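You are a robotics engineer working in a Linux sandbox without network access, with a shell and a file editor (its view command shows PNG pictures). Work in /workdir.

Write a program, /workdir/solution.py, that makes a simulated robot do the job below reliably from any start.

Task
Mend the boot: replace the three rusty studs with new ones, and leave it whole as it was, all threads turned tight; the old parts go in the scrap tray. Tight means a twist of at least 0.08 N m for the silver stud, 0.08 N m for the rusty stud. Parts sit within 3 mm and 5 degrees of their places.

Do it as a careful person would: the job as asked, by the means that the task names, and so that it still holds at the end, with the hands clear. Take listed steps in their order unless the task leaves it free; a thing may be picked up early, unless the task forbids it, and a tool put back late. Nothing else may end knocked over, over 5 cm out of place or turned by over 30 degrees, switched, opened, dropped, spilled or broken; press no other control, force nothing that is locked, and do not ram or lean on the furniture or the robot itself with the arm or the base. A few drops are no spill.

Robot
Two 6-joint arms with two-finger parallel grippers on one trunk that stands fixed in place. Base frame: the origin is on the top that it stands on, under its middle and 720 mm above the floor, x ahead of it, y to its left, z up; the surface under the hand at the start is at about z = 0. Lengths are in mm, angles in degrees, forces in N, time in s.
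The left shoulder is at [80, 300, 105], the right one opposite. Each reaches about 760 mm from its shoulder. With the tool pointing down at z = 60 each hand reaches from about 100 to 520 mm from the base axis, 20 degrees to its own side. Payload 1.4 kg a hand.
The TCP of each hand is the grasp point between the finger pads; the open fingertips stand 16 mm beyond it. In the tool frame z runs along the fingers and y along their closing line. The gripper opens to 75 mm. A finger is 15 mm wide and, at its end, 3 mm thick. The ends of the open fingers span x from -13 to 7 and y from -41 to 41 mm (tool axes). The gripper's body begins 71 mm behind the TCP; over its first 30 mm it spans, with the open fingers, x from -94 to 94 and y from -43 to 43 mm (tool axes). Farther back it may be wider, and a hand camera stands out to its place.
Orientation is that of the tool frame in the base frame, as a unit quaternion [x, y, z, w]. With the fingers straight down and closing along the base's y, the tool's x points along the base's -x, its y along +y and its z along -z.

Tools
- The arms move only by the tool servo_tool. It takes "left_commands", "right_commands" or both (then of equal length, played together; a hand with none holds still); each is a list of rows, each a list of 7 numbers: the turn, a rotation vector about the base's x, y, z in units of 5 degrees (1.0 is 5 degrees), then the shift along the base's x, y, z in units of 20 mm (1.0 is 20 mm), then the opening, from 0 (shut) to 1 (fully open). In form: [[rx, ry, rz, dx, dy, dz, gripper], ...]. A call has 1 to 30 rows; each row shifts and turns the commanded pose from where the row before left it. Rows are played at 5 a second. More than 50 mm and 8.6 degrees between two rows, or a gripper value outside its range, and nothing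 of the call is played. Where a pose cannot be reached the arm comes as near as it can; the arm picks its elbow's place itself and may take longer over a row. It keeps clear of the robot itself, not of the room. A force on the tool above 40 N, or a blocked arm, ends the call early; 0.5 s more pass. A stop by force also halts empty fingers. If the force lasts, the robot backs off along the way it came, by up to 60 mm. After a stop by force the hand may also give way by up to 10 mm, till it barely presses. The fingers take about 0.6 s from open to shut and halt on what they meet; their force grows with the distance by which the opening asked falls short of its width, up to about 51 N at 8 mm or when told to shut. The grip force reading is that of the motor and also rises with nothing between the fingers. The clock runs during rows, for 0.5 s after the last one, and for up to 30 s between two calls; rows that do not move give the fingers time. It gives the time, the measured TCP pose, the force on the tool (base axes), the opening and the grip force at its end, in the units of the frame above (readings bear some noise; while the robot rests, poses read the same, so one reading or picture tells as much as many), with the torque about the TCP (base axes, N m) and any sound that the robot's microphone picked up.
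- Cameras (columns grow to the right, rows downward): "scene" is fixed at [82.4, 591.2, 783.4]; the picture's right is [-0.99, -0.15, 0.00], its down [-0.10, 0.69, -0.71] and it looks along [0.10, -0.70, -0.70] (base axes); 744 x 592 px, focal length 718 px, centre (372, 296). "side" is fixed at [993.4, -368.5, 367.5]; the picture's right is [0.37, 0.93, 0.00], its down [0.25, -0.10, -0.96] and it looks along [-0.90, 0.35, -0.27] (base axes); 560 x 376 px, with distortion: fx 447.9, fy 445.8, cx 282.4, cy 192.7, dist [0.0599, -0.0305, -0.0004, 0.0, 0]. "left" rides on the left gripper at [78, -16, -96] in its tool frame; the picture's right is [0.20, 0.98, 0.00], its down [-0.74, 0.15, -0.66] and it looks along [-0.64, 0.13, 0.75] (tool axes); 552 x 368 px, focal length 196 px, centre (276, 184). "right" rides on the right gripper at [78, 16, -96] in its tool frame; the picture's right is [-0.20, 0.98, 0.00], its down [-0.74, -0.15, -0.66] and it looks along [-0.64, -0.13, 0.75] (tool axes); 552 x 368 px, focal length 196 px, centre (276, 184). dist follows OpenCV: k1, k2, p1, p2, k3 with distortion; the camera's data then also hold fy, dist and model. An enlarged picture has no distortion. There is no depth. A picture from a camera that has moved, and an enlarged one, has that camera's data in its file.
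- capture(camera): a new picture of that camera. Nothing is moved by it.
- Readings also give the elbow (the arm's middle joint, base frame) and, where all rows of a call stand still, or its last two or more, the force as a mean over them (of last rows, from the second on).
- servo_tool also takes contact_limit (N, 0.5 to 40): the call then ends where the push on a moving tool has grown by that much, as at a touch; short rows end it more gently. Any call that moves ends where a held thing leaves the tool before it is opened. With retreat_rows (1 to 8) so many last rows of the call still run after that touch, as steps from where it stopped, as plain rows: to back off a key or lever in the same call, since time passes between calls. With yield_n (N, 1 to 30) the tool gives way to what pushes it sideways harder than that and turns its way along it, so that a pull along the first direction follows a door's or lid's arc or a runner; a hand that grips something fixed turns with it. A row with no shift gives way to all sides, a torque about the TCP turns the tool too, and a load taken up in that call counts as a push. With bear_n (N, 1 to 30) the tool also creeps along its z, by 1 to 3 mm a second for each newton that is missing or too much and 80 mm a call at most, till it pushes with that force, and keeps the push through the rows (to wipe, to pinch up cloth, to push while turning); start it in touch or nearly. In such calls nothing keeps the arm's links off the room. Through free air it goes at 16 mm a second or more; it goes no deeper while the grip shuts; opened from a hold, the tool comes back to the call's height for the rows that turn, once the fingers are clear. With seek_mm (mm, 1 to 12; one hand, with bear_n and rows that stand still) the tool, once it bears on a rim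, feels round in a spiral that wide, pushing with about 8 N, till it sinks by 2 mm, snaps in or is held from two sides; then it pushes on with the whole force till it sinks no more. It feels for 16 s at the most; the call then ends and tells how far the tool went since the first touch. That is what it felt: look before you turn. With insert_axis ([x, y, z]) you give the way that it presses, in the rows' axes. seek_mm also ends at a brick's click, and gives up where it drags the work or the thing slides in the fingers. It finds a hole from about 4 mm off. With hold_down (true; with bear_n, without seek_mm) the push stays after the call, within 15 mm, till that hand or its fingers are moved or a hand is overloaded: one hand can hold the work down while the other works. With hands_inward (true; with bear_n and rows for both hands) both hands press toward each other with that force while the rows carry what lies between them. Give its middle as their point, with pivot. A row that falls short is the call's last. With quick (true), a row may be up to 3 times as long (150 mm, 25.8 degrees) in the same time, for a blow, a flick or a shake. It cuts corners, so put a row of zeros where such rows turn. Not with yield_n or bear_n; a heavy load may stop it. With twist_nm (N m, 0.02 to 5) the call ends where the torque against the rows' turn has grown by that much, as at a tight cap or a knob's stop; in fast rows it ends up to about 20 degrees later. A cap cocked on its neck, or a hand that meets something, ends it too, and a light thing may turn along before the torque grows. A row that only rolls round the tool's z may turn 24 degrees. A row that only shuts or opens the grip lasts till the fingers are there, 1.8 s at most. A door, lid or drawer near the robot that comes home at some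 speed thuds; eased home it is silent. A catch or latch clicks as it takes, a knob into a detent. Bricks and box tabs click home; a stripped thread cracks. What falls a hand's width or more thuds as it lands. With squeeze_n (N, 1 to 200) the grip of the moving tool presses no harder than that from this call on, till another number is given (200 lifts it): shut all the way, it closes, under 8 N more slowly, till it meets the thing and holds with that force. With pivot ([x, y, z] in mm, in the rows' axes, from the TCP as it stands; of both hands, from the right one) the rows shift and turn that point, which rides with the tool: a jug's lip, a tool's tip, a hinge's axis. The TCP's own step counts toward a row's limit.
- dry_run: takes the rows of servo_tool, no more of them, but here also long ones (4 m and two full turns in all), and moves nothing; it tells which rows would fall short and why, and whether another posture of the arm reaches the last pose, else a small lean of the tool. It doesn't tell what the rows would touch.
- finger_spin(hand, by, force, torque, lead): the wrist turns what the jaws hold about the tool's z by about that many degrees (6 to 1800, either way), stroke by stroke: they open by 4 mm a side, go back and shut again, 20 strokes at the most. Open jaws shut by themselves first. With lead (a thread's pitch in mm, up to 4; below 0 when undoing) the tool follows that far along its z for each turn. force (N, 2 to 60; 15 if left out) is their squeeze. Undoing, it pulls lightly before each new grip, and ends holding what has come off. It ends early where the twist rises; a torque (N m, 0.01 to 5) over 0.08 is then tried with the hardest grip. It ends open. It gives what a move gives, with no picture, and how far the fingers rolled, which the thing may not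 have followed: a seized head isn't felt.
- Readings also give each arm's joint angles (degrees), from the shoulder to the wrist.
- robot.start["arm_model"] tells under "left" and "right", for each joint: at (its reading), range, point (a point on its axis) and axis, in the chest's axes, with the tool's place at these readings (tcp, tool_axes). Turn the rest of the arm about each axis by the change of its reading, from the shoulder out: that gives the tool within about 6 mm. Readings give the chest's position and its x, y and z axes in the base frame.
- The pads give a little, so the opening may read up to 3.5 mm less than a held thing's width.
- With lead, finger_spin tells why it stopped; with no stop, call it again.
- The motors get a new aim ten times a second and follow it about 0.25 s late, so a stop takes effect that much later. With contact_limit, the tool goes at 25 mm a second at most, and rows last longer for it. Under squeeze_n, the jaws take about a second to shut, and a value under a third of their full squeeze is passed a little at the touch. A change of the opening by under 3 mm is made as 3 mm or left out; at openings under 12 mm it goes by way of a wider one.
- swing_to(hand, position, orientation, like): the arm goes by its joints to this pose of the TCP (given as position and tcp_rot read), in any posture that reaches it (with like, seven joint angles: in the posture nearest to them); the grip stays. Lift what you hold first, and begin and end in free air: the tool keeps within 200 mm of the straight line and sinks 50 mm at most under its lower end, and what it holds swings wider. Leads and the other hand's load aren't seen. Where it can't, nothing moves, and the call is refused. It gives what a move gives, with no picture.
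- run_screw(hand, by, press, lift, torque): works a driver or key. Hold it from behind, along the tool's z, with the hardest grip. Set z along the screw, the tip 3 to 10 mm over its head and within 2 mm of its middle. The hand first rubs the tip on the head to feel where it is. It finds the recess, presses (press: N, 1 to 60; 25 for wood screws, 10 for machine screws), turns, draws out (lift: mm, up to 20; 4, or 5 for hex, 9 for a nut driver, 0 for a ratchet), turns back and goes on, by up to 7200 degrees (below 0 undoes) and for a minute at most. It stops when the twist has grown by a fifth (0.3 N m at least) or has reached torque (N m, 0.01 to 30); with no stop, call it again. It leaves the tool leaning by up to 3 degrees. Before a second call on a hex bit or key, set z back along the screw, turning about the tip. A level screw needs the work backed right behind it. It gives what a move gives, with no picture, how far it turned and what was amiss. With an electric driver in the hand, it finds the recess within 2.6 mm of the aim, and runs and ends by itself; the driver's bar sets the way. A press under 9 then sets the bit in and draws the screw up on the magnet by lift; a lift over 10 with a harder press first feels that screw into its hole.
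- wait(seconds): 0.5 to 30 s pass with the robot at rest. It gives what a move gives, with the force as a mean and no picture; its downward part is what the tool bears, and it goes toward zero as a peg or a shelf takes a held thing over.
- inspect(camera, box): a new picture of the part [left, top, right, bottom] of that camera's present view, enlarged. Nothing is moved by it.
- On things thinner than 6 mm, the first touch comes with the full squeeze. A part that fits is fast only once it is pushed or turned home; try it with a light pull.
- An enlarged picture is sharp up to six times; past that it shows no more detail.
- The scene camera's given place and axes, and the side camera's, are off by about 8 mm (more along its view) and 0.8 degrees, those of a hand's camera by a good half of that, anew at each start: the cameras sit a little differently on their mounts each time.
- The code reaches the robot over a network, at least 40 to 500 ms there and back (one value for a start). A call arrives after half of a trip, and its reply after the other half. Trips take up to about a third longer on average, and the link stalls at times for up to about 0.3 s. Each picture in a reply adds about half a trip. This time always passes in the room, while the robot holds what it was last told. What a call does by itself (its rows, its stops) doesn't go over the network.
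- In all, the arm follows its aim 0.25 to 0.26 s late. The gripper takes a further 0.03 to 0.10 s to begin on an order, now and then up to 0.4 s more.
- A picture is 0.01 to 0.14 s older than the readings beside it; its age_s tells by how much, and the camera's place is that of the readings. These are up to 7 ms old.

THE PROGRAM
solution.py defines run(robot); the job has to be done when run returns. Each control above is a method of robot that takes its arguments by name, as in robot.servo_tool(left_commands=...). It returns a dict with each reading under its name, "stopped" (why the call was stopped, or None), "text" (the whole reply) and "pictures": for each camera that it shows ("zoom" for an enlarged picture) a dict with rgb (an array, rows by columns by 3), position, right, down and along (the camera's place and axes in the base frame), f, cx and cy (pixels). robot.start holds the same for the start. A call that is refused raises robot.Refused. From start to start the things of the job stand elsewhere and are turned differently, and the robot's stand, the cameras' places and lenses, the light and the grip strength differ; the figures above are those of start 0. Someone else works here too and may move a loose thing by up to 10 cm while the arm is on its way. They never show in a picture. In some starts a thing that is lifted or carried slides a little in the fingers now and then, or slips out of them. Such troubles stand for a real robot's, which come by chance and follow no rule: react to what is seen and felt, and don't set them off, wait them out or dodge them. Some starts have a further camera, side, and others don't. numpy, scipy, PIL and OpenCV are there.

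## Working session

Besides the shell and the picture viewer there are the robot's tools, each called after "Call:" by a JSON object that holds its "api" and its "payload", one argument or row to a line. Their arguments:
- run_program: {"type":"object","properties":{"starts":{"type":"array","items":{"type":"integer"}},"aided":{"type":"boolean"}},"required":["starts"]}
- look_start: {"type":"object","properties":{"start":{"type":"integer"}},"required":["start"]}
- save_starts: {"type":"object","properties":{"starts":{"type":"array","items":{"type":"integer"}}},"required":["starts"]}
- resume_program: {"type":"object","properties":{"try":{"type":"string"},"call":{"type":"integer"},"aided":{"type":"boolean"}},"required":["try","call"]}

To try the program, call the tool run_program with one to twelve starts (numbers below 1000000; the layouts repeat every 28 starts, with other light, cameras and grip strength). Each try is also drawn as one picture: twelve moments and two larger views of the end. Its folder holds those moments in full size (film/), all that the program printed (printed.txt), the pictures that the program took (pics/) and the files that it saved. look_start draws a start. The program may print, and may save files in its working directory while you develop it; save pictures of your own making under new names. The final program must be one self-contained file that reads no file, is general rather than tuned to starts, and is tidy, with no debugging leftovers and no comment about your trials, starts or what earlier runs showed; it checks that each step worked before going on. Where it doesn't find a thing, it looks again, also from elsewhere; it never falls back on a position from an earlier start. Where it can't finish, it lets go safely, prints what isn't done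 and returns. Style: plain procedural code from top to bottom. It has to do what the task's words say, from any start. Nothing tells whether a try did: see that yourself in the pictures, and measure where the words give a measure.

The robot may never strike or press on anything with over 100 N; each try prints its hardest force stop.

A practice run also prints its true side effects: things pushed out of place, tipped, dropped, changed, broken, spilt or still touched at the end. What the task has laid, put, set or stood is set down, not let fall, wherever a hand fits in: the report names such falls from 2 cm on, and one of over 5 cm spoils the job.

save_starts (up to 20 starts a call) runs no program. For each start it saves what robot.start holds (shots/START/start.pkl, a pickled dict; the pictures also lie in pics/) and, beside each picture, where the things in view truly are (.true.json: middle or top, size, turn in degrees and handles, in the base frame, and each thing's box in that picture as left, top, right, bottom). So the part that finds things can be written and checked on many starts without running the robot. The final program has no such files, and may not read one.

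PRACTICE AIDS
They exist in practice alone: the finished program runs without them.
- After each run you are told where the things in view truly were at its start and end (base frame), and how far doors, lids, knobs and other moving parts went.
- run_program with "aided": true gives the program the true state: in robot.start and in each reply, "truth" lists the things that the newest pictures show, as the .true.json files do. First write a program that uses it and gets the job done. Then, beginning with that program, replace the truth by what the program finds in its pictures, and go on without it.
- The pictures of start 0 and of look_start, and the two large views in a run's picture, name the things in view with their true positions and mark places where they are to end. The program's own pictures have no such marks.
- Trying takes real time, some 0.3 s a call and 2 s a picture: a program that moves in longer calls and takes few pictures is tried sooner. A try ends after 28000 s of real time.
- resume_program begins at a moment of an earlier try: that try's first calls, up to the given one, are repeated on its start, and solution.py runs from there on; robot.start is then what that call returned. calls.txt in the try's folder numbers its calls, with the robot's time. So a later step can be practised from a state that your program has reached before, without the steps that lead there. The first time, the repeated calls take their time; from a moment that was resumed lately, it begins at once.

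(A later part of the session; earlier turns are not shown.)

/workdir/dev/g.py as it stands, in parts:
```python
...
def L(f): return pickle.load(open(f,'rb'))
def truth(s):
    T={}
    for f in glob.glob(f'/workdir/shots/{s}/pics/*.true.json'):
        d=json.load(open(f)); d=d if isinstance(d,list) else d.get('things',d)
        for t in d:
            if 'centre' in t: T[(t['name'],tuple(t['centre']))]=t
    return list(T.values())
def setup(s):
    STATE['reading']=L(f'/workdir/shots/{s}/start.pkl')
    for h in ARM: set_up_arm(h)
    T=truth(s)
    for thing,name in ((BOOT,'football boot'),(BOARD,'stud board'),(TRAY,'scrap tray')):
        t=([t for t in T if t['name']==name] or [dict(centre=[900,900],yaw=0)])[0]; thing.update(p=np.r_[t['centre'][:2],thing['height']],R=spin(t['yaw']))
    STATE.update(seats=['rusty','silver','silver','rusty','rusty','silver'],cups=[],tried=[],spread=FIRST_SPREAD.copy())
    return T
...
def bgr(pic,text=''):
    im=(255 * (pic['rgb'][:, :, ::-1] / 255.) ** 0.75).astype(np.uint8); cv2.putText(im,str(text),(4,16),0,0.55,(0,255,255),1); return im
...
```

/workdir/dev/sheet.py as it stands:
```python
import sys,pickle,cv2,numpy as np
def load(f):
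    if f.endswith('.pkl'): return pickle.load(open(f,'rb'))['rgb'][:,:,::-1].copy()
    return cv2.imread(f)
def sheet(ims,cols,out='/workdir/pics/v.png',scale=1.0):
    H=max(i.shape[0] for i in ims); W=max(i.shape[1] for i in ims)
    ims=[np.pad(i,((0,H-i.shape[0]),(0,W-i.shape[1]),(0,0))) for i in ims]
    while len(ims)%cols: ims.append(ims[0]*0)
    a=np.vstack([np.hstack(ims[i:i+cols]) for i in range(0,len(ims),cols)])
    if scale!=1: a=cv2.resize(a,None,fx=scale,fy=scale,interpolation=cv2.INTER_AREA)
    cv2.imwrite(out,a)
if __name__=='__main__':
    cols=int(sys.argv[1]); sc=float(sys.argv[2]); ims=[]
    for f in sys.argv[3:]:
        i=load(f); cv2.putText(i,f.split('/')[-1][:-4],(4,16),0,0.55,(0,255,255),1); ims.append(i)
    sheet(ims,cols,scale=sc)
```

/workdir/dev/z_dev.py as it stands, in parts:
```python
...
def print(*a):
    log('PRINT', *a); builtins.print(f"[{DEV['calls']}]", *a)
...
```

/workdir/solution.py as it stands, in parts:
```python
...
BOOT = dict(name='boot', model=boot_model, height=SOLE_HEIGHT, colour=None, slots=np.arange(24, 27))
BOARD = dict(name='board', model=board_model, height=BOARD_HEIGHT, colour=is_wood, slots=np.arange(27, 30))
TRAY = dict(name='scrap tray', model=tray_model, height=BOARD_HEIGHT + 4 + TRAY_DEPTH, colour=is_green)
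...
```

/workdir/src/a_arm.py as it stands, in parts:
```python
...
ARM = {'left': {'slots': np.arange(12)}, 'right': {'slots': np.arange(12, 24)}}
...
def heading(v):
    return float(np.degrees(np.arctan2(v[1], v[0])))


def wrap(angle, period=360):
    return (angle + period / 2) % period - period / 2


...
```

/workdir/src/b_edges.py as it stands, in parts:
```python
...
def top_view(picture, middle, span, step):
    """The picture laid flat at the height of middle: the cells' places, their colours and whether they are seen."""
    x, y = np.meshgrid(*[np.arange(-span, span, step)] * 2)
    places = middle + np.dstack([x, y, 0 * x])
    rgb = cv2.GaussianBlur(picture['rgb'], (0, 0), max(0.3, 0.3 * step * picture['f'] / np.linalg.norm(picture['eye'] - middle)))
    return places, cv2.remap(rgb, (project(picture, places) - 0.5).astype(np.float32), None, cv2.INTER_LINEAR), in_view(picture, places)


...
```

```bash
cd /workdir; cat dev/z_dev.py dev/b.sh dev/lg.sh dev/g.py dev/v.py dev/e16.py; ls dev; ls
```

```text
# ======== development only ========
import pickle, builtins, time, os, functools, traceback
np.set_printoptions(precision=1, suppress=True, linewidth=220)
DEV = dict(calls=0, depth=0, truth={}, t0=time.time())
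def log(*a):
    with open('log.txt', 'a') as f:
        builtins.print(f"{DEV['calls']:4d} {STATE.get('reading', {}).get('time', 0):6.0f}", ' ' * DEV['depth'], *a, file=f)
def print(*a):
    log('PRINT', *a); builtins.print(f"[{DEV['calls']}]", *a)
def _plain(x):
    if isinstance(x, dict): return {k: _plain(v) for k, v in x.items() if k not in ('robot', 'reading') and not (isinstance(k, tuple) and k[0] == 'gradient')}
    if callable(x): return ('FUNC', x.__name__)
    return x
def _live(x):
    if isinstance(x, dict): return {k: _live(v) for k, v in x.items()}
    if isinstance(x, tuple) and len(x) == 2 and isinstance(x[0], str) and x[0] == 'FUNC': return globals()[x[1]]
    return x
def snapshot():
    return dict(_plain(dict(STATE=STATE, ARM=ARM, BOOT=BOOT, BOARD=BOARD, TRAY=TRAY)), reading={k: v for k, v in STATE['reading'].items() if k not in ('pictures', 'arm_model')})
def save_state():
    os.makedirs('st', exist_ok=True); pickle.dump(snapshot(), open(f"st/{DEV['calls']:04d}.pkl", 'wb'))
def load_state(robot, run, n):
    d = pickle.load(open(f'/workdir/runs/{run}/st/{n:04d}.pkl', 'rb'))
    for name in ('STATE', 'ARM', 'BOOT', 'BOARD', 'TRAY'): globals()[name].update(_live(d[name]))
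    STATE.update(robot=robot, reading=d['reading']); DEV['calls'] = n
def brief(x):
    if isinstance(x, dict):
        if 'rgb' in x: return 'pic'
        if 'name' in x: return x['name']
        return '{' + ' '.join(f'{k}={brief(v)}' for k, v in x.items() if k not in ('neighbours',)) + '}'
    if isinstance(x, np.ndarray) and x.shape == (3, 3): return f'<y{heading(x[:, 1]) - 90:.0f} z{np.round(x[:, 2], 2).tolist()}>'.replace(', ', ',')
    if isinstance(x, np.ndarray): return str(np.round(x, 1).tolist()).replace(', ', ',') if x.size < 13 else f'arr{x.shape}'
    if isinstance(x, (list, tuple)): return '(' + ', '.join(brief(v) for v in x) + ')' if len(x) < 9 else f'list{len(x)}'
    if isinstance(x, (float, np.floating)): return f'{x:.2f}'
    return getattr(x, '__name__', str(x))
def show(h, tag=''):
    r = STATE['reading']; p, R = tool(h)
    return f"{tag} {h[0]} {brief(p)} {brief(R)} F{r[h + '_force']} Tz{r[h + '_wrist_torque'][2]} w{r[h + '_grip_width']} g{r[h + '_finger_force']} {r.get('stopped') or ''}"
def true_stud(p):
    T = [t for t in DEV['truth'].get('now', []) if t['name'].endswith(' stud')]
    if not T: return ''
    t = min(T, key=lambda t: np.linalg.norm(np.array(t['centre']) - p))
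    return f"TRUE {t['name'][:-5]} {t['centre']} yaw{t['yaw']} tilt{t['tilt']} z{t['foot_top_z']}"
_call = call
def call(name, **k):
    try: r = _call(name, **k)
    except Trouble:
        log('REFUSED', name); raise
    DEV['calls'] += 1
    if r.get('truth'): DEV['truth']['now'] = r['truth']
    if r.get('stopped'): log('STOP', r['stopped'][:150])
    snd = [s for s in r.get('text', '').split('\n') if 'sound' in s.lower() or 'heard' in s.lower()]
    if snd: log('SOUND', snd)
    return r
_look = look
def look(hand, *a, **k):
    pic = _look(hand, *a, **k); os.makedirs('pk', exist_ok=True)
    d = _plain(pic); d['rgb'] = cv2.imencode('.png', pic['rgb'])[1]; d['hidden'] = cv2.imencode('.png', pic['hidden'])[1]
    pickle.dump(dict(d, hand=hand, state=snapshot(), truth=DEV['truth'].get('now')), open(f"pk/{DEV['calls']:04d}.pkl", 'wb'))
    return pic
def trace(name, enter=False, after=None, save=False):
    if name not in globals(): return
    f = globals()[name]
    @functools.wraps(f)
    def g(*a, **k):
        head = f"{name}({', '.join(brief(x) for x in a)})"
        if save: save_state()
        if enter: log('>', head); DEV['depth'] += 1
        t = time.process_time()
        try: r = f(*a, **k)
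        finally:
            if enter: DEV['depth'] -= 1
        t = time.process_time() - t
        if not enter or r is not None: log(('< ' + name) if enter else head, '=', brief(r), after(r, *a) if after else '', f'cpu{t:.0f}' if t > 1.5 and not enter else '')
        return r
    globals()[name] = g
for _n in 'get_bearings take_out gather_scrap put_in clear_hands unscrew screw_in stand_in_hole draw_out put_in_tray pick_up lay_on_sole find_loose'.split(): trace(_n, True, save=True)
for _n in 'view_tray begin_strokes holds_twist find'.split(): trace(_n, True)
for _n in 'calibrate_camera plan_grip plan_laying plan_standing'.split(): trace(_n)
trace('spot_tray', after=lambda r, *a: brief(TRAY['p']))
trace('lying_stud', after=lambda r, *a: true_stud(r['p']))
trace('seated_stud', after=lambda r, h, k: true_stud(seat(k, 6)))
trace('measure_held', after=lambda r, h: brief(ARM[h]['held']) + ' world ' + brief(held_pose(h)) + true_stud(held_pose(h)[0]))
for _n in 'go_over move shut settle comes_out'.split(): trace(_n, after=lambda r, h, *a: show(h, '->'))
trace('stroke', after=lambda r, plan, *a: show(plan['hand'], '->'))
_refind = refind
def refind(picture, thing):
    r = _refind(picture, thing); log('refind', thing['name'], 'q%.2f' % r[2], 'd', brief(r[0] - thing['p']), brief(rotvec(r[1] @ thing['R'].T))); return r
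_spot_cup = spot_cup
def spot_cup(picture):
    n = brief(STATE['cups']); _spot_cup(picture)
    if n != brief(STATE['cups']): log('cups', brief(STATE['cups']))
_run = run
def run(robot):
    try: main(robot)
    except Exception:
        log(traceback.format_exc()); builtins.print(traceback.format_exc()[-700:])
    save_state(); log('END real', round(time.time() - DEV['t0']), 'cpu', round(time.process_time()))
main = _run
#!/bin/bash
cd /workdir; cat src/[a-y]_*.py dev/z_dev.py "$@" > solution.py; python3 -m py_compile solution.py
#!/bin/bash
# lg.sh run from to [exclude-regex]
awk -v a=$2 -v b=$3 '$1>=a && $1<=b || $1 !~ /^[0-9]+$/' /workdir/runs/$1/log.txt | grep -Ev "${4:-go_over|settle\(|stroke\(}" | sed -E 's/ +/ /g; s/= None //; s/quality=/q/; s/rusty=/r/g; s/(move|go_over)\((right|left), /\1(/; s/(pick_up|plan_grip|lying_stud)\(.*\) =/\1 =/; s/\.0([],])/\1/g' | cut -c1-${W:-200}
import sys,glob,json,pickle,time; sys.path.insert(0,'/workdir/dev')
from sheet import sheet
for f in sorted(glob.glob('/workdir/src/[a-y]_*.py')): exec(compile(open(f).read(), f, 'exec'))
np.set_printoptions(precision=2, suppress=True, linewidth=200)
def L(f): return pickle.load(open(f,'rb'))
def truth(s):
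    T={}
    for f in glob.glob(f'/workdir/shots/{s}/pics/*.true.json'):
        d=json.load(open(f)); d=d if isinstance(d,list) else d.get('things',d)
        for t in d:
            if 'centre' in t: T[(t['name'],tuple(t['centre']))]=t
    return list(T.values())
def setup(s):
    STATE['reading']=L(f'/workdir/shots/{s}/start.pkl')
    for h in ARM: set_up_arm(h)
    T=truth(s)
    for thing,name in ((BOOT,'football boot'),(BOARD,'stud board'),(TRAY,'scrap tray')):
        t=([t for t in T if t['name']==name] or [dict(centre=[900,900],yaw=0)])[0]; thing.update(p=np.r_[t['centre'][:2],thing['height']],R=spin(t['yaw']))
    STATE.update(seats=['rusty','silver','silver','rusty','rusty','silver'],cups=[],tried=[],spread=FIRST_SPREAD.copy())
    return T
def draw(pic, E, im=None, col=(0, 255, 0), k=1):
    if im is None:
        im = (255 * (pic['rgb'][:, :, ::-1] / 255.) ** 0.75).astype(np.uint8)
        if k != 1: im = cv2.resize(im, None, fx=k, fy=k, interpolation=cv2.INTER_CUBIC)
    for u in project(pic, E[:, :3]) * k: cv2.circle(im, (int(u[0]), int(u[1])), 1 if k > 1 else 0, col, -1)
    return im
def _live(x):
    if isinstance(x, dict): return {k: _live(v) for k, v in x.items()}
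    if isinstance(x, tuple) and len(x) == 2 and isinstance(x[0], str) and x[0] == 'FUNC': return globals().get(x[1])
    return x
def restore(d):
    for name in ('STATE', 'ARM', 'BOOT', 'BOARD', 'TRAY'): globals()[name].update(_live(d[name]))
    STATE['reading']=d['reading']
def load_st(run,n): restore(L(f'/workdir/runs/{run}/st/{n:04d}.pkl'))
def pk(run,n):
    d=L(f'/workdir/runs/{run}/pk/{n:04d}.pkl'); restore(d['state'])
    d['rgb']=cv2.imdecode(d['rgb'],-1); d['hidden']=cv2.imdecode(d['hidden'],-1); return d
def pks(run): return sorted(int(f[-8:-4]) for f in glob.glob(f'/workdir/runs/{run}/pk/*.pkl'))
def bgr(pic,text=''):
    im=(255 * (pic['rgb'][:, :, ::-1] / 255.) ** 0.75).astype(np.uint8); cv2.putText(im,str(text),(4,16),0,0.55,(0,255,255),1); return im
S19 = (2, 8, 9, 10, 12, 15, 16, 21, 23, 26)
# usage: v.py run cols scale n n n ...   (draws boot/board edges as believed on whole pictures)
from g import *
run,cols,sc=sys.argv[1],int(sys.argv[2]),float(sys.argv[3]); ims=[]
for n in sys.argv[4:]:
    pic=pk(run,int(n.rstrip('bBh'))); im=bgr(pic,n)
    if n[-1]=='b': draw(pic,visible(pic,boot_model,BOOT['p'],BOOT['R']),im)
    if n[-1]=='B':
        p,R,q,_=refind(pic,BOARD); draw(pic,visible(pic,board_model,p,R),im)
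    if n[-1]=='h':
        measure_held.__globals__['look']=lambda *a: pic
        measure_held(pic['hand']); draw(pic,visible(pic,stud_model,*held_pose(pic['hand'])),im)
    ims.append(im)
sheet(ims,cols,scale=sc)
START = int(os.getcwd().split('start')[-1])
def main(robot):
    STATE.update(robot=robot, reading=robot.start, seats=['unknown'] * len(SEATS), spread=FIRST_SPREAD.copy(), cups=[], tried=[])
    for hand in ARM:
        set_up_arm(hand)
        calibrate_camera(hand)
    get_bearings(); log(STATE['seats'])
    k = [4, 3, 0][START % 3]
    attempt(take_out, k, tries=2); attempt(gather_scrap, 1, tries=1); attempt(put_in, k, tries=2)
b.sh
ctl.py
e1.py
e10.py
e11.py
e12.py
e13.py
e14.py
e15.py
e16.py
e2.py
e3.py
e4.py
e5.py
e6.py
e7.py
e8.py
e9.py
g.py
h.py
lg.sh
lib.py
mk.sh
old_x_exp.py
old_z_dev.py
sheet.py
t1.py
t10.py
t11.py
t12.py
t13.py
t14.py
t15.py
t16.py
t17.py
t18.py
t19.py
t2.py
t20.py
t21.py
t22.py
t23.py
t24.py
t25.py
t26.py
t27.py
t28.py
t29.py
t3.py
t4.py
t5.py
t6.py
t7.py
t8.py
t9.py
tz.py
v.py
vis.py
z_dev.py
__pycache__
dev
geo.py
mont.py
pics
runs
shots
solution.py
src
start0
tab.py
```

```bash
cd /workdir; cat dev/t27.py dev/t29.py dev/t24.py; ls runs; python3 - <<'E'
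import sys; sys.path.insert(0,'dev')
from g import *
for s in (0,1,2):
    for t in truth(s): print(s,{k:v for k,v in t.items() if k not in('box',)})
E
```

```text
from g import *
shape=hand_points(OPEN)
def rowfor(place,floor,slant,studs):
    row=''
    for yaw in range(0,360,10):
        R=facing(yaw,-slant); p=place-R@ASLANT; P=shape@R.T+p
        g=room(P,floor,studs=studs)
        out=np.minimum(np.linalg.norm(P[:,:2]-[60,-300],axis=1)-240,outside_box(P,BOARD,0,BOARD_HALF)-20)
        g=min(g,np.maximum(-out,P[:,2]-50).min())
        lw=min(leeway('right',solve('right',p+UP*h,R)) for h in (0,25))
        row+=('.' if lw<0 else '#' if g<0 else str(int(min(9,g,1.5*lw))))
    return row
for s in (0,1,2,3,5,13,18,19,21,25):
    T=setup(s); STATE['seats']=['empty','silver','silver','empty','empty','silver']; print('layout',s,BOARD['p'],heading(BOARD['R'][:,0]))
    studs=[]
    for x in (-62,-25,25,62):
        place = BOARD['p'] + BOARD['R'] @ [x, -72, 18.5]
        print(f'{x:4d}',rowfor(place,18,47,studs),rowfor(place,18,43,studs))
for r in (130,170,210):
    place=np.r_[60+r,-300,8.5]; BOARD['p']=np.r_[900,0,8]; TRAY['p']=np.r_[900,0,30]; print(r,rowfor(place,0,43,[]),rowfor(place,0,39,[]))
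from g import *
def wb(pic,run):
    from PIL import Image
    rgb=np.array(Image.open(f"/workdir/runs/{run}/pics/000_{pic['hand']}.png").convert('RGB')); red,yellow=np.median(tints(rgb),axis=(1,2))
    pic['rgb']=np.clip(pic['rgb']*np.exp([-red,0,yellow])+.5,0,255).astype(np.uint8); return pic
ims=[]
for run,n in [('020_start0',81),('020_start0',84),('020_start0',92),('020_start2',114),('020_start2',133),('020_start1',121)]:
    pic=wb(pk(run,n),run); pic0=pic; pic=dict(pic,hidden=pic['hidden']|patches(pic,is_green,4))
    im=bgr(pic,n); im[pic['hidden']>0]//=2; im[is_rust(pic['rgb'])]=(255,0,255)
    p,R,q,_=refind(pic,BOARD); print(n,q,p-BOARD['p']); draw(pic,visible(pic,board_model,p,R),im)
    p,R,q=locate(only_near(pic0,is_green), tray_model, np.r_[TRAY['p'][:2], TRAY['height']], [spin(y) for y in range(0,180,4)], 140, 2.5, (20, 20, 15, 2, 2, 10),(-12,0,12)); print('  tray',q,p)
    draw(pic0,visible(pic0,tray_model,p,R),im,(0,255,255)); ims.append(im)
sheet(ims,3,scale=1.2)
from g import *
for s in range(0,28,int(sys.argv[1])):
    T=setup(s); t0=time.time(); out=[]
    loose=[t for t in T if t['name']=='silver stud' and t['centre'][2]<60]
    STATE['seats']=['empty','silver','silver','empty','empty','silver']
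    for t in loose:
        R=spin(t['yaw'])@rot([0,t['tilt'],0]); st=dict(p=np.array(t['centre'],float),R=R,rusty=False,neighbours=[np.array(u['centre'],float) for u in loose if u is not t])
        try:
            p,Rg,w=plan_grip(st); lean=np.degrees(np.arccos(-Rg[2,2])); ax=Rg.T@R[:,2]
            o=f"t{t['tilt']:.0f} lean{lean:.0f} w{w:.0f} ax{np.round(ax,1)}"
            ARM['right']['held']=((st['p']-p)@Rg*[1,0,1],Rg.T@R)
            ok=[plan_standing('right',k) is not None for k in (0,3,4)]
            o+=' stand'+''.join('Y' if v else '-' for v in ok)
            if not all(ok):
                p2,R2=plan_laying(); h=ARM['right']['held']; st2=dict(p=p2+R2@h[0],R=R2@h[1],rusty=False,neighbours=[])
                p3,R3,w=plan_grip(st2); ARM['right']['held']=((st2['p']-p3)@R3*[1,0,1],R3.T@st2['R'])
                o+=f" lay{np.round((st2['p']-BOOT['p'])@BOOT['R'])} lean{np.degrees(np.arccos(-R3[2,2])):.0f} "+''.join('Y' if plan_standing('right',k) is not None else '-' for k in (0,3,4))
        except Trouble as e: o+=str(e)
        out.append(o)
    print(s,' | '.join(out),round(time.time()-t0,1),flush=True)
002_start1
004_start0
005_start0
006_start1
007_start3
008_start0
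008_start3
009_start0
010_start0
011_start0
012_start0
013_start0
013_start1
014_start0
015_start0
015_start1
015_start2
016_start0
017_start0
018_start0
019_start10
019_start12
019_start15
019_start16
019_start2
019_start21
019_start23
019_start26
019_start8
019_start9
020_start0
020_start1
020_start2
0 {'name': 'football boot', 'centre': [147.0, 11.0, 57.0], 'size': [265.0, 110.0, 114.0], 'yaw': -83.0, 'tilt': 0, 'foot_top_z': [0.0, 114.0]}
0 {'name': 'silver stud', 'centre': [266.0, -432.0, 9.0], 'size': [20.0, 17.0, 25.0], 'yaw': 24.0, 'tilt': 110, 'foot_top_z': [-7.0, 25.0]}
0 {'name': 'silver stud', 'centre': [157.0, 112.0, 120.0], 'size': [20.0, 17.0, 25.0], 'yaw': -83.0, 'tilt': 0, 'foot_top_z': [108.0, 133.0]}
0 {'name': 'silver stud', 'centre': [120.0, -17.0, 120.0], 'size': [20.0, 17.0, 25.0], 'yaw': -83.0, 'tilt': 0, 'foot_top_z': [108.0, 133.0]}
0 {'name': 'silver stud', 'centre': [200.0, -413.0, 9.0], 'size': [20.0, 17.0, 25.0], 'yaw': -180.0, 'tilt': 90, 'foot_top_z': [0.0, 17.0]}
0 {'name': 'silver stud', 'centre': [264.0, -169.0, 9.0], 'size': [20.0, 17.0, 25.0], 'yaw': 124.0, 'tilt': 90, 'foot_top_z': [0.0, 17.0]}
0 {'name': 'silver stud', 'centre': [183.0, -66.0, 120.0], 'size': [20.0, 17.0, 25.0], 'yaw': -83.0, 'tilt': 0, 'foot_top_z': [108.0, 133.0]}
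0 {'name': 'rusty stud', 'centre': [114.0, 106.0, 120.0], 'size': [20.0, 17.0, 25.0], 'yaw': -83.0, 'tilt': 0, 'foot_top_z': [108.0, 133.0]}
0 {'name': 'rusty stud', 'centre': [180.0, -9.0, 120.0], 'size': [20.0, 17.0, 25.0], 'yaw': -83.0, 'tilt': 0, 'foot_top_z': [108.0, 133.0]}
0 {'name': 'rusty stud', 'centre': [131.0, -73.0, 120.0], 'size': [20.0, 17.0, 25.0], 'yaw': -83.0, 'tilt': 0, 'foot_top_z': [108.0, 133.0]}
0 {'name': 'black right sandal', 'centre': [416.0, 310.0, 40.0], 'size': [270.0, 108.0, 79.0], 'yaw': 136.0, 'tilt': 0, 'foot_top_z': [0.0, 79.0]}
0 {'name': 'scrap tray', 'centre': [375.0, -305.0, 19.0], 'size': [150.0, 110.0, 22.0], 'yaw': -90.0, 'tilt': 0, 'foot_top_z': [8.0, 30.0]}
0 {'name': 'stud board', 'centre': [335.0, -305.0, 9.0], 'size': [200.0, 220.0, 18.0], 'yaw': -90.0, 'tilt': 0, 'foot_top_z': [0.0, 18.0]}
0 {'name': 'pale blue toothbrush', 'centre': [415.0, 141.0, 7.0], 'size': [177.0, 12.0, 15.0], 'yaw': 95.0, 'tilt': 0, 'foot_top_z': [0.0, 15.0]}
0 {'name': 'steel pump dish', 'centre': [630.0, 292.0, 95.0], 'handles': [[630.0, 292.0, 100.0]], 'moves': 'slides', 'axis': [0.0, 0.0, -1.0], 'now': -0.0, 'shut_open': [0.0, 6.0]}
1 {'name': 'football boot', 'centre': [153.0, -22.0, 57.0], 'size': [265.0, 110.0, 114.0], 'yaw': -106.0, 'tilt': 0, 'foot_top_z': [0.0, 114.0]}
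1 {'name': 'silver stud', 'centre': [209.0, -384.0, 9.0], 'size': [20.0, 17.0, 25.0], 'yaw': -96.0, 'tilt': 90, 'foot_top_z': [0.0, 17.0]}
1 {'name': 'silver stud', 'centre': [201.0, 66.0, 120.0], 'size': [20.0, 17.0, 25.0], 'yaw': -106.0, 'tilt': 0, 'foot_top_z': [108.0, 133.0]}
1 {'name': 'silver stud', 'centre': [117.0, -38.0, 120.0], 'size': [20.0, 17.0, 25.0], 'yaw': -106.0, 'tilt': 0, 'foot_top_z': [108.0, 133.0]}
1 {'name': 'silver stud', 'centre': [320.0, -212.0, 9.0], 'size': [20.0, 17.0, 25.0], 'yaw': -115.0, 'tilt': 90, 'foot_top_z': [0.0, 17.0]}
1 {'name': 'silver stud', 'centre': [249.0, -484.0, 9.0], 'size': [20.0, 17.0, 25.0], 'yaw': -106.0, 'tilt': 90, 'foot_top_z': [-4.0, 21.0]}
1 {'name': 'silver stud', 'centre': [156.0, -108.0, 120.0], 'size': [20.0, 17.0, 25.0], 'yaw': -106.0, 'tilt': 0, 'foot_top_z': [108.0, 133.0]}
1 {'name': 'rusty stud', 'centre': [159.0, 78.0, 120.0], 'size': [20.0, 17.0, 25.0], 'yaw': -106.0, 'tilt': 0, 'foot_top_z': [108.0, 133.0]}
1 {'name': 'rusty stud', 'centre': [175.0, -54.0, 120.0], 'size': [20.0, 17.0, 25.0], 'yaw': -106.0, 'tilt': 0, 'foot_top_z': [108.0, 133.0]}
1 {'name': 'rusty stud', 'centre': [106.0, -94.0, 120.0], 'size': [20.0, 17.0, 25.0], 'yaw': -106.0, 'tilt': 0, 'foot_top_z': [108.0, 133.0]}
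1 {'name': 'black right sandal', 'centre': [416.0, 260.0, 40.0], 'size': [270.0, 108.0, 79.0], 'yaw': 136.0, 'tilt': 0, 'foot_top_z': [0.0, 79.0]}
1 {'name': 'scrap tray', 'centre': [368.0, -349.0, 19.0], 'size': [150.0, 110.0, 22.0], 'yaw': 49.0, 'tilt': 0, 'foot_top_z': [8.0, 30.0]}
1 {'name': 'stud board', 'centre': [332.0, -368.0, 9.0], 'size': [200.0, 220.0, 18.0], 'yaw': -87.0, 'tilt': 0, 'foot_top_z': [0.0, 18.0]}
1 {'name': 'cotton swab', 'centre': [568.0, 389.0, 27.0], 'size': [73.0, 5.0, 5.0], 'yaw': -74.0, 'tilt': 101, 'foot_top_z': [20.0, 34.0]}
1 {'name': 'cotton swab', 'centre': [565.0, 396.0, 23.0], 'size': [73.0, 5.0, 5.0], 'yaw': -99.0, 'tilt': 7, 'foot_top_z': [19.0, 27.0]}
2 {'name': 'football boot', 'centre': [199.0, 50.0, 57.0], 'size': [265.0, 110.0, 114.0], 'yaw': -98.0, 'tilt': 0, 'foot_top_z': [0.0, 114.0]}
2 {'name': 'silver stud', 'centre': [302.0, -332.0, 17.0], 'size': [20.0, 17.0, 25.0], 'yaw': -89.0, 'tilt': 90, 'foot_top_z': [8.0, 25.0]}
2 {'name': 'silver stud', 'centre': [234.0, 144.0, 120.0], 'size': [20.0, 17.0, 25.0], 'yaw': -98.0, 'tilt': 0, 'foot_top_z': [108.0, 133.0]}
2 {'name': 'silver stud', 'centre': [165.0, 30.0, 120.0], 'size': [20.0, 17.0, 25.0], 'yaw': -98.0, 'tilt': 0, 'foot_top_z': [108.0, 133.0]}
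2 {'name': 'silver stud', 'centre': [244.0, -159.0, 10.0], 'size': [20.0, 17.0, 25.0], 'yaw': -19.0, 'tilt': 78, 'foot_top_z': [-4.0, 25.0]}
2 {'name': 'silver stud', 'centre': [215.0, -288.0, 9.0], 'size': [20.0, 17.0, 25.0], 'yaw': -132.0, 'tilt': 91, 'foot_top_z': [0.0, 17.0]}
2 {'name': 'silver stud', 'centre': [212.0, -35.0, 120.0], 'size': [20.0, 17.0, 25.0], 'yaw': -98.0, 'tilt': 0, 'foot_top_z': [108.0, 133.0]}
2 {'name': 'rusty stud', 'centre': [192.0, 150.0, 120.0], 'size': [20.0, 17.0, 25.0], 'yaw': -98.0, 'tilt': 0, 'foot_top_z': [108.0, 133.0]}
2 {'name': 'rusty stud', 'centre': [225.0, 21.0, 120.0], 'size': [20.0, 17.0, 25.0], 'yaw': -98.0, 'tilt': 0, 'foot_top_z': [108.0, 133.0]}
2 {'name': 'rusty stud', 'centre': [161.0, -27.0, 120.0], 'size': [20.0, 17.0, 25.0], 'yaw': -98.0, 'tilt': 0, 'foot_top_z': [108.0, 133.0]}
2 {'name': 'black right sandal', 'centre': [416.0, 360.0, 40.0], 'size': [270.0, 108.0, 79.0], 'yaw': 136.0, 'tilt': 0, 'foot_top_z': [0.0, 79.0]}
2 {'name': 'pale blue toothbrush', 'centre': [415.0, 191.0, 7.0], 'size': [177.0, 12.0, 15.0], 'yaw': 95.0, 'tilt': 0, 'foot_top_z': [0.0, 15.0]}
2 {'name': 'stud board', 'centre': [334.0, -263.0, 9.0], 'size': [200.0, 220.0, 18.0], 'yaw': -87.0, 'tilt': 0, 'foot_top_z': [0.0, 18.0]}
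2 {'name': 'scrap tray', 'centre': [387.0, -178.0, 19.0], 'size': [150.0, 110.0, 22.0], 'yaw': 40.0, 'tilt': 0, 'foot_top_z': [8.0, 30.0]}
2 {'name': 'cream brush cup', 'centre': [310.0, -470.0, 48.0], 'size': [76.0, 74.0, 95.0], 'yaw': -90.0, 'tilt': 0, 'foot_top_z': [0.0, 95.0]}
```

View /workdir/start0/pics/000_scene.png

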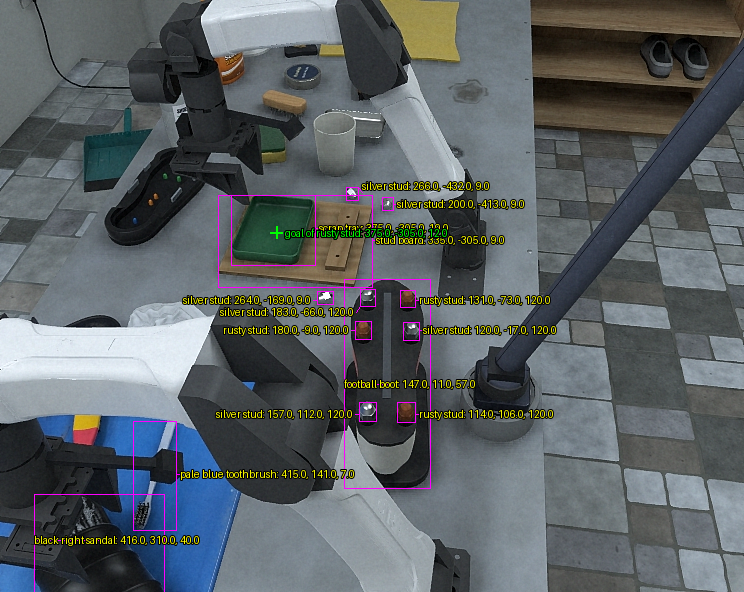

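```bash
cd /workdir; time python3 dev/t27.py; python3 - <<'E'
import sys; sys.path.insert(0,'dev')
from g import *
setup(0); print(ARM['right']['limits'])
for s in range(28):
    T=setup(s)
    loose=[t for t in T if t['name']=='silver stud' and t['centre'][2]<60]
    cups=[t['centre'][:2] for t in T if 'cup' in t['name']]
    print(s,'boot',BOOT['p'][:2],round(heading(BOOT['R'][:,0])),'board',BOARD['p'][:2],round(heading(BOARD['R'][:,0])),'tray',((TRAY['p']-BOARD['p'])@BOARD['R'])[:2].round(),round(wrap(heading(TRAY['R'][:,0])-heading(BOARD['R'][:,0]),180)),[(*map(int,t['centre']),int(t['tilt'])) for t in loose],cups)
E
```

```text
layout 0 [ 335. -305.    8.] -90.0
 -62 .......########99#....#9#########... .......#######699#.....99999######..
 -25 ......#######599#....#9985######.... .....#######2999#....#9995#######...
  25 .....######5899.....3999######...... ....#######9999.....1999#######.....
  62 ....#########9.....5999######....... ...######99999.....5999#######......
layout 1 [ 332. -368.    8.] -87.0
 -62 .....######2299#....#6999######..... ....#######4899#....#699994#####....
 -25 ....#######999#....#9997######...... ...#######0999#.....9998#######.....
  25 ....########9......998######........ ...########69......998#######.......
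  62 ...#########......59#######......... ...########8......29########........
layout 2 [ 334. -263.    8.] -87.0
 -62 .........######999......9########... ........#######999......9999999###..
 -25 .......#######999#....#999#####11... .......#######999#.....9993####25#..
  25 ......######9999#....0999#######.... .....#######9999.....#999#######....
  62 .....########99.....2999######...... ....#####199999.....1999#######.....
layout 3 [ 390. -237.    8.] -88.0
 -62 ..........#######........#######.... .........########........999#####...
 -25 .........########.......7#######.... .........########.......7#######....
  25 ........#######5.......########..... .......########6.......########.....
  62 .......######09.......########...... ......###902309.......#########.....
layout 5 [ 398. -254.    8.] -86.0
 -62 ..........#######.......2#######.... .........########.......199999##....
 -25 .........#######........#######..... ........########........#######1....
  25 .......#######1.......2#######...... .......#######1.......0########.....
  62 .......######3........#######....... ......###05454........########......
layout 13 [ 347. -372.    8.] -114.00000000000001
 -62 .......#######73......#########..... ......########81......999######.....
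 -25 ......######399......99#######...... .....#######399......996#######.....
  25 ....#######999.....1998######....... ....#######999......998#######......
  62 ...#######999.....1999######........ ...####999999......999#######.......
layout 18 [ 327. -274.    8.] -95.0
 -62 .........######399......#########... ........#######999......96########..
 -25 .......######0999#....#99########... ......#######0999#.....994########..
  25 ......######0132#....#9742######.... .....#######0132#....#9742#######...
  62 ....########99##....#9994######..... ...#######6999##....#9994#######....
layout 19 [ 278. -326.    8.] -91.0
 -62 .....#########92###..##############. #############092###..###5999########
 -25 ...#######8999####.####992########.. #########09999###...###99990########
  25 .##########9####.####9999#######.... ########0999####.####9999###########
  62 .#############...##7999#######...... #########993##..###7999########.....
layout 21 [ 374. -272.    8.] -88.0
 -62 .........#######5.......6#######.... ........########5.......999######...
 -25 ........#######9.......97######..... .......########9.......99#######....
  25 .......######99.......91######...... ......#######99.......92#######.....
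  62 ......#######9.......90######....... .....####29999.......91#######......
layout 25 [900. 900.   8.] 0.0
 -62 .................................... ....................................
 -25 .................................... ....................................
  25 .................................... ....................................
  62 .................................... ....................................
130 ##################.#####9999######## ##################.#####99990#######
170 ################.....#6999########## #################...##6999##########
210 ....###########3.....6999########... ..#############5.....8999##########.
[[-148.  173.]
 [ -88.  118.]
 [   2.  175.]
 [ -88.   88.]
 [   2.  178.]
 [-118.  118.]]
0 boot [147.  11.] -83 board [ 335. -305.] -90 tray [ 0. 40.] 0 [(266, -432, 9, 110), (200, -413, 9, 90), (264, -169, 9, 90)] []
1 boot [153. -22.] -106 board [ 332. -368.] -87 tray [-17.  37.] -44 [(209, -384, 9, 90), (320, -212, 9, 90), (249, -484, 9, 90)] []
2 boot [199.  50.] -98 board [ 334. -263.] -87 tray [-82.  57.] -53 [(302, -332, 17, 90), (244, -159, 10, 78), (215, -288, 9, 91)] [[310.0, -470.0]]
3 boot [196.  57.] -86 board [ 390. -237.] -88 tray [ 0. 40.] 0 [(232, -287, 9, 90), (228, -115, 9, 90), (340, -369, 9, 90)] [[310.0, -470.0]]
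4 boot [188.  31.] -63 board [ 335. -255.] -90 tray [-29.  48.] -71 [(235, -336, 17, 90), (208, -259, 9, 90), (310, -398, 9, 90)] []
5 boot [149.  56.] -75 board [ 398. -254.] -86 tray [-67.  38.] 23 [(346, -349, 17, 90), (204, -345, 9, 90), (229, -139, 9, 90)] [[310.0, -470.0]]
6 boot [225.  54.] -95 board [ 388. -220.] -81 tray [ 0. 39.] 0 [(218, -122, 9, 90), (204, -215, 9, 90), (264, -378, 9, 90)] [[310.0, -470.0]]
7 boot [174.  46.] -62 board [ 348. -265.] -90 tray [ 0. 40.] 0 [(377, -119, 9, 90), (203, -228, 9, 90), (242, -190, 17, 90)] [[310.0, -470.0]]
8 boot [236.  24.] -44 board [ 335. -255.] -90 tray [ 0. 40.] 0 [(214, -301, 10, 74), (211, -349, 9, 90), (227, -389, 9, 90)] [[310.0, -470.0]]
9 boot [223.  47.] -81 board [ 373. -232.] -97 tray [ 0. 39.] 0 [(307, -102, 9, 90), (235, -109, 9, 90), (280, -387, 9, 90)] [[310.0, -470.0]]
10 boot [194.  32.] -69 board [ 288. -250.] -95 tray [-0. 39.] 0 [(190, -395, 9, 90), (213, -152, 17, 110), (310, -107, 9, 90)] []
11 boot [178.  94.] -87 board [ 372. -254.] -102 tray [-82.  31.] -85 [(259, -266, 17, 90), (341, -363, 9, 90), (308, -335, 17, 90)] [[310.0, -470.0]]
12 boot [306.  18.] -89 board [ 386. -288.] -99 tray [-0. 40.] 0 [(432, -180, 10, 42), (207, -200, 9, 90), (223, -329, 9, 90)] [[310.0, -470.0]]
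13 boot [165.  -2.] -78 board [ 347. -372.] -114 tray [-2. 24.] 0 [(245, -339, 17, 90), (444, -260, 9, 90), (334, -205, 9, 90)] []
14 boot [171.  33.] -103 board [ 394. -248.] -84 tray [60. 28.] 3 [(335, -344, 17, 90), (397, -139, 9, 105), (279, -194, 17, 90)] [[310.0, -470.0]]
15 boot [177.  43.] -76 board [ 335. -255.] -90 tray [-77.  32.] 77 [(206, -227, 9, 90), (244, -170, 17, 110), (220, -139, 9, 90)] []
16 boot [182.  17.] -81 board [ 350. -356.] -88 tray [-47.  51.] -76 [(285, -200, 9, 90), (247, -428, 17, 90), (321, -474, 9, 90)] []
17 boot [130. -30.] -82 board [ 335. -305.] -90 tray [33. 35.] -17 [(200, -263, 9, 90), (358, -223, 17, 90), (239, -432, 9, 90)] []
18 boot [134.  44.] -94 board [ 327. -274.] -95 tray [43. 33.] -74 [(371, -158, 9, 90), (223, -154, 9, 90), (210, -192, 9, 90)] [[310.0, -470.0]]
19 boot [131.  11.] -96 board [ 278. -326.] -91 tray [-1. 40.] 0 [(239, -259, 17, 90), (314, -169, 9, 90), (269, -155, 9, 90)] []
20 boot [209.  42.] -96 board [ 335. -255.] -90 tray [ 0. 40.] 0 [(229, -312, 17, 90), (202, -202, 9, 90), (314, -377, 9, 90)] []
21 boot [145.  48.] -78 board [ 374. -272.] -88 tray [-16.  26.] -13 [(234, -168, 9, 90), (331, -122, 9, 90), (327, -151, 9, 90)] [[310.0, -470.0]]
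22 boot [217.  30.] -91 board [ 316. -234.] -84 tray [ 0. 40.] 0 [(250, -338, 17, 90), (241, -398, 9, 90), (317, -383, 9, 90)] []
23 boot [176.  22.] -67 board [ 332. -270.] -91 tray [ 0. 40.] 0 [(209, -191, 9, 90), (254, -410, 9, 90), (383, -113, 9, 90)] [[310.0, -470.0]]
24 boot [160. -31.] -95 board [ 335. -305.] -90 tray [ 0. 40.] 0 [(229, -229, 17, 90), (271, -449, 9, 90), (402, -175, 9, 90)] []
25 boot [165. -56.] -94 board [900. 900.] 0 tray [ -525. -1355.] -90 [(281, -339, 9, 90), (207, -410, 9, 90), (280, -586, 9, 90)] []
26 boot [176. -52.] -81 board [900. 900.] 0 tray [ -525. -1355.] -90 [(348, -313, 9, 90), (205, -386, 9, 90), (214, -506, 9, 97)] []
27 boot [132.  23.] -81 board [ 343. -274.] -94 tray [-1. 40.] 0 [(295, -129, 9, 90), (368, -112, 9, 90), (292, -390, 9, 90)] []
real	0m16.450s
user	0m15.823s
sys	0m0.157s
```

```bash
cd /workdir; cat > dev/t30.py <<'E'
from g import *
def scene(s):
    st=L(f'/workdir/shots/{s}/start.pkl'); data=st['pictures']['scene']
    return dict(rgb=data['rgb'],f=data['f'], centre=np.array([data['cx'], data['cy']]), eye=np.array(data['position']),axes=np.column_stack([data['right'], data['down'], data['along']]), hidden=np.zeros(data['rgb'].shape[:2], np.uint8))
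ims=[]
for s in (0,19,25,26):
    pic=scene(s); places,col,seen=top_view(pic,np.array([230,-300,0.]),330,1.3)
    im=bgr(dict(rgb=col),s)
    def px(x,y): return (int((x-230+330)/1.3),int((y+300+330)/1.3))
    for r in (60,130,240): cv2.circle(im,px(60,-300),int(r/1.3),(0,255,0),1)
    ims.append(im[::-1].copy())
sheet(ims,2,scale=1)
E
python3 dev/t30.py
```

```text
(no output)
```

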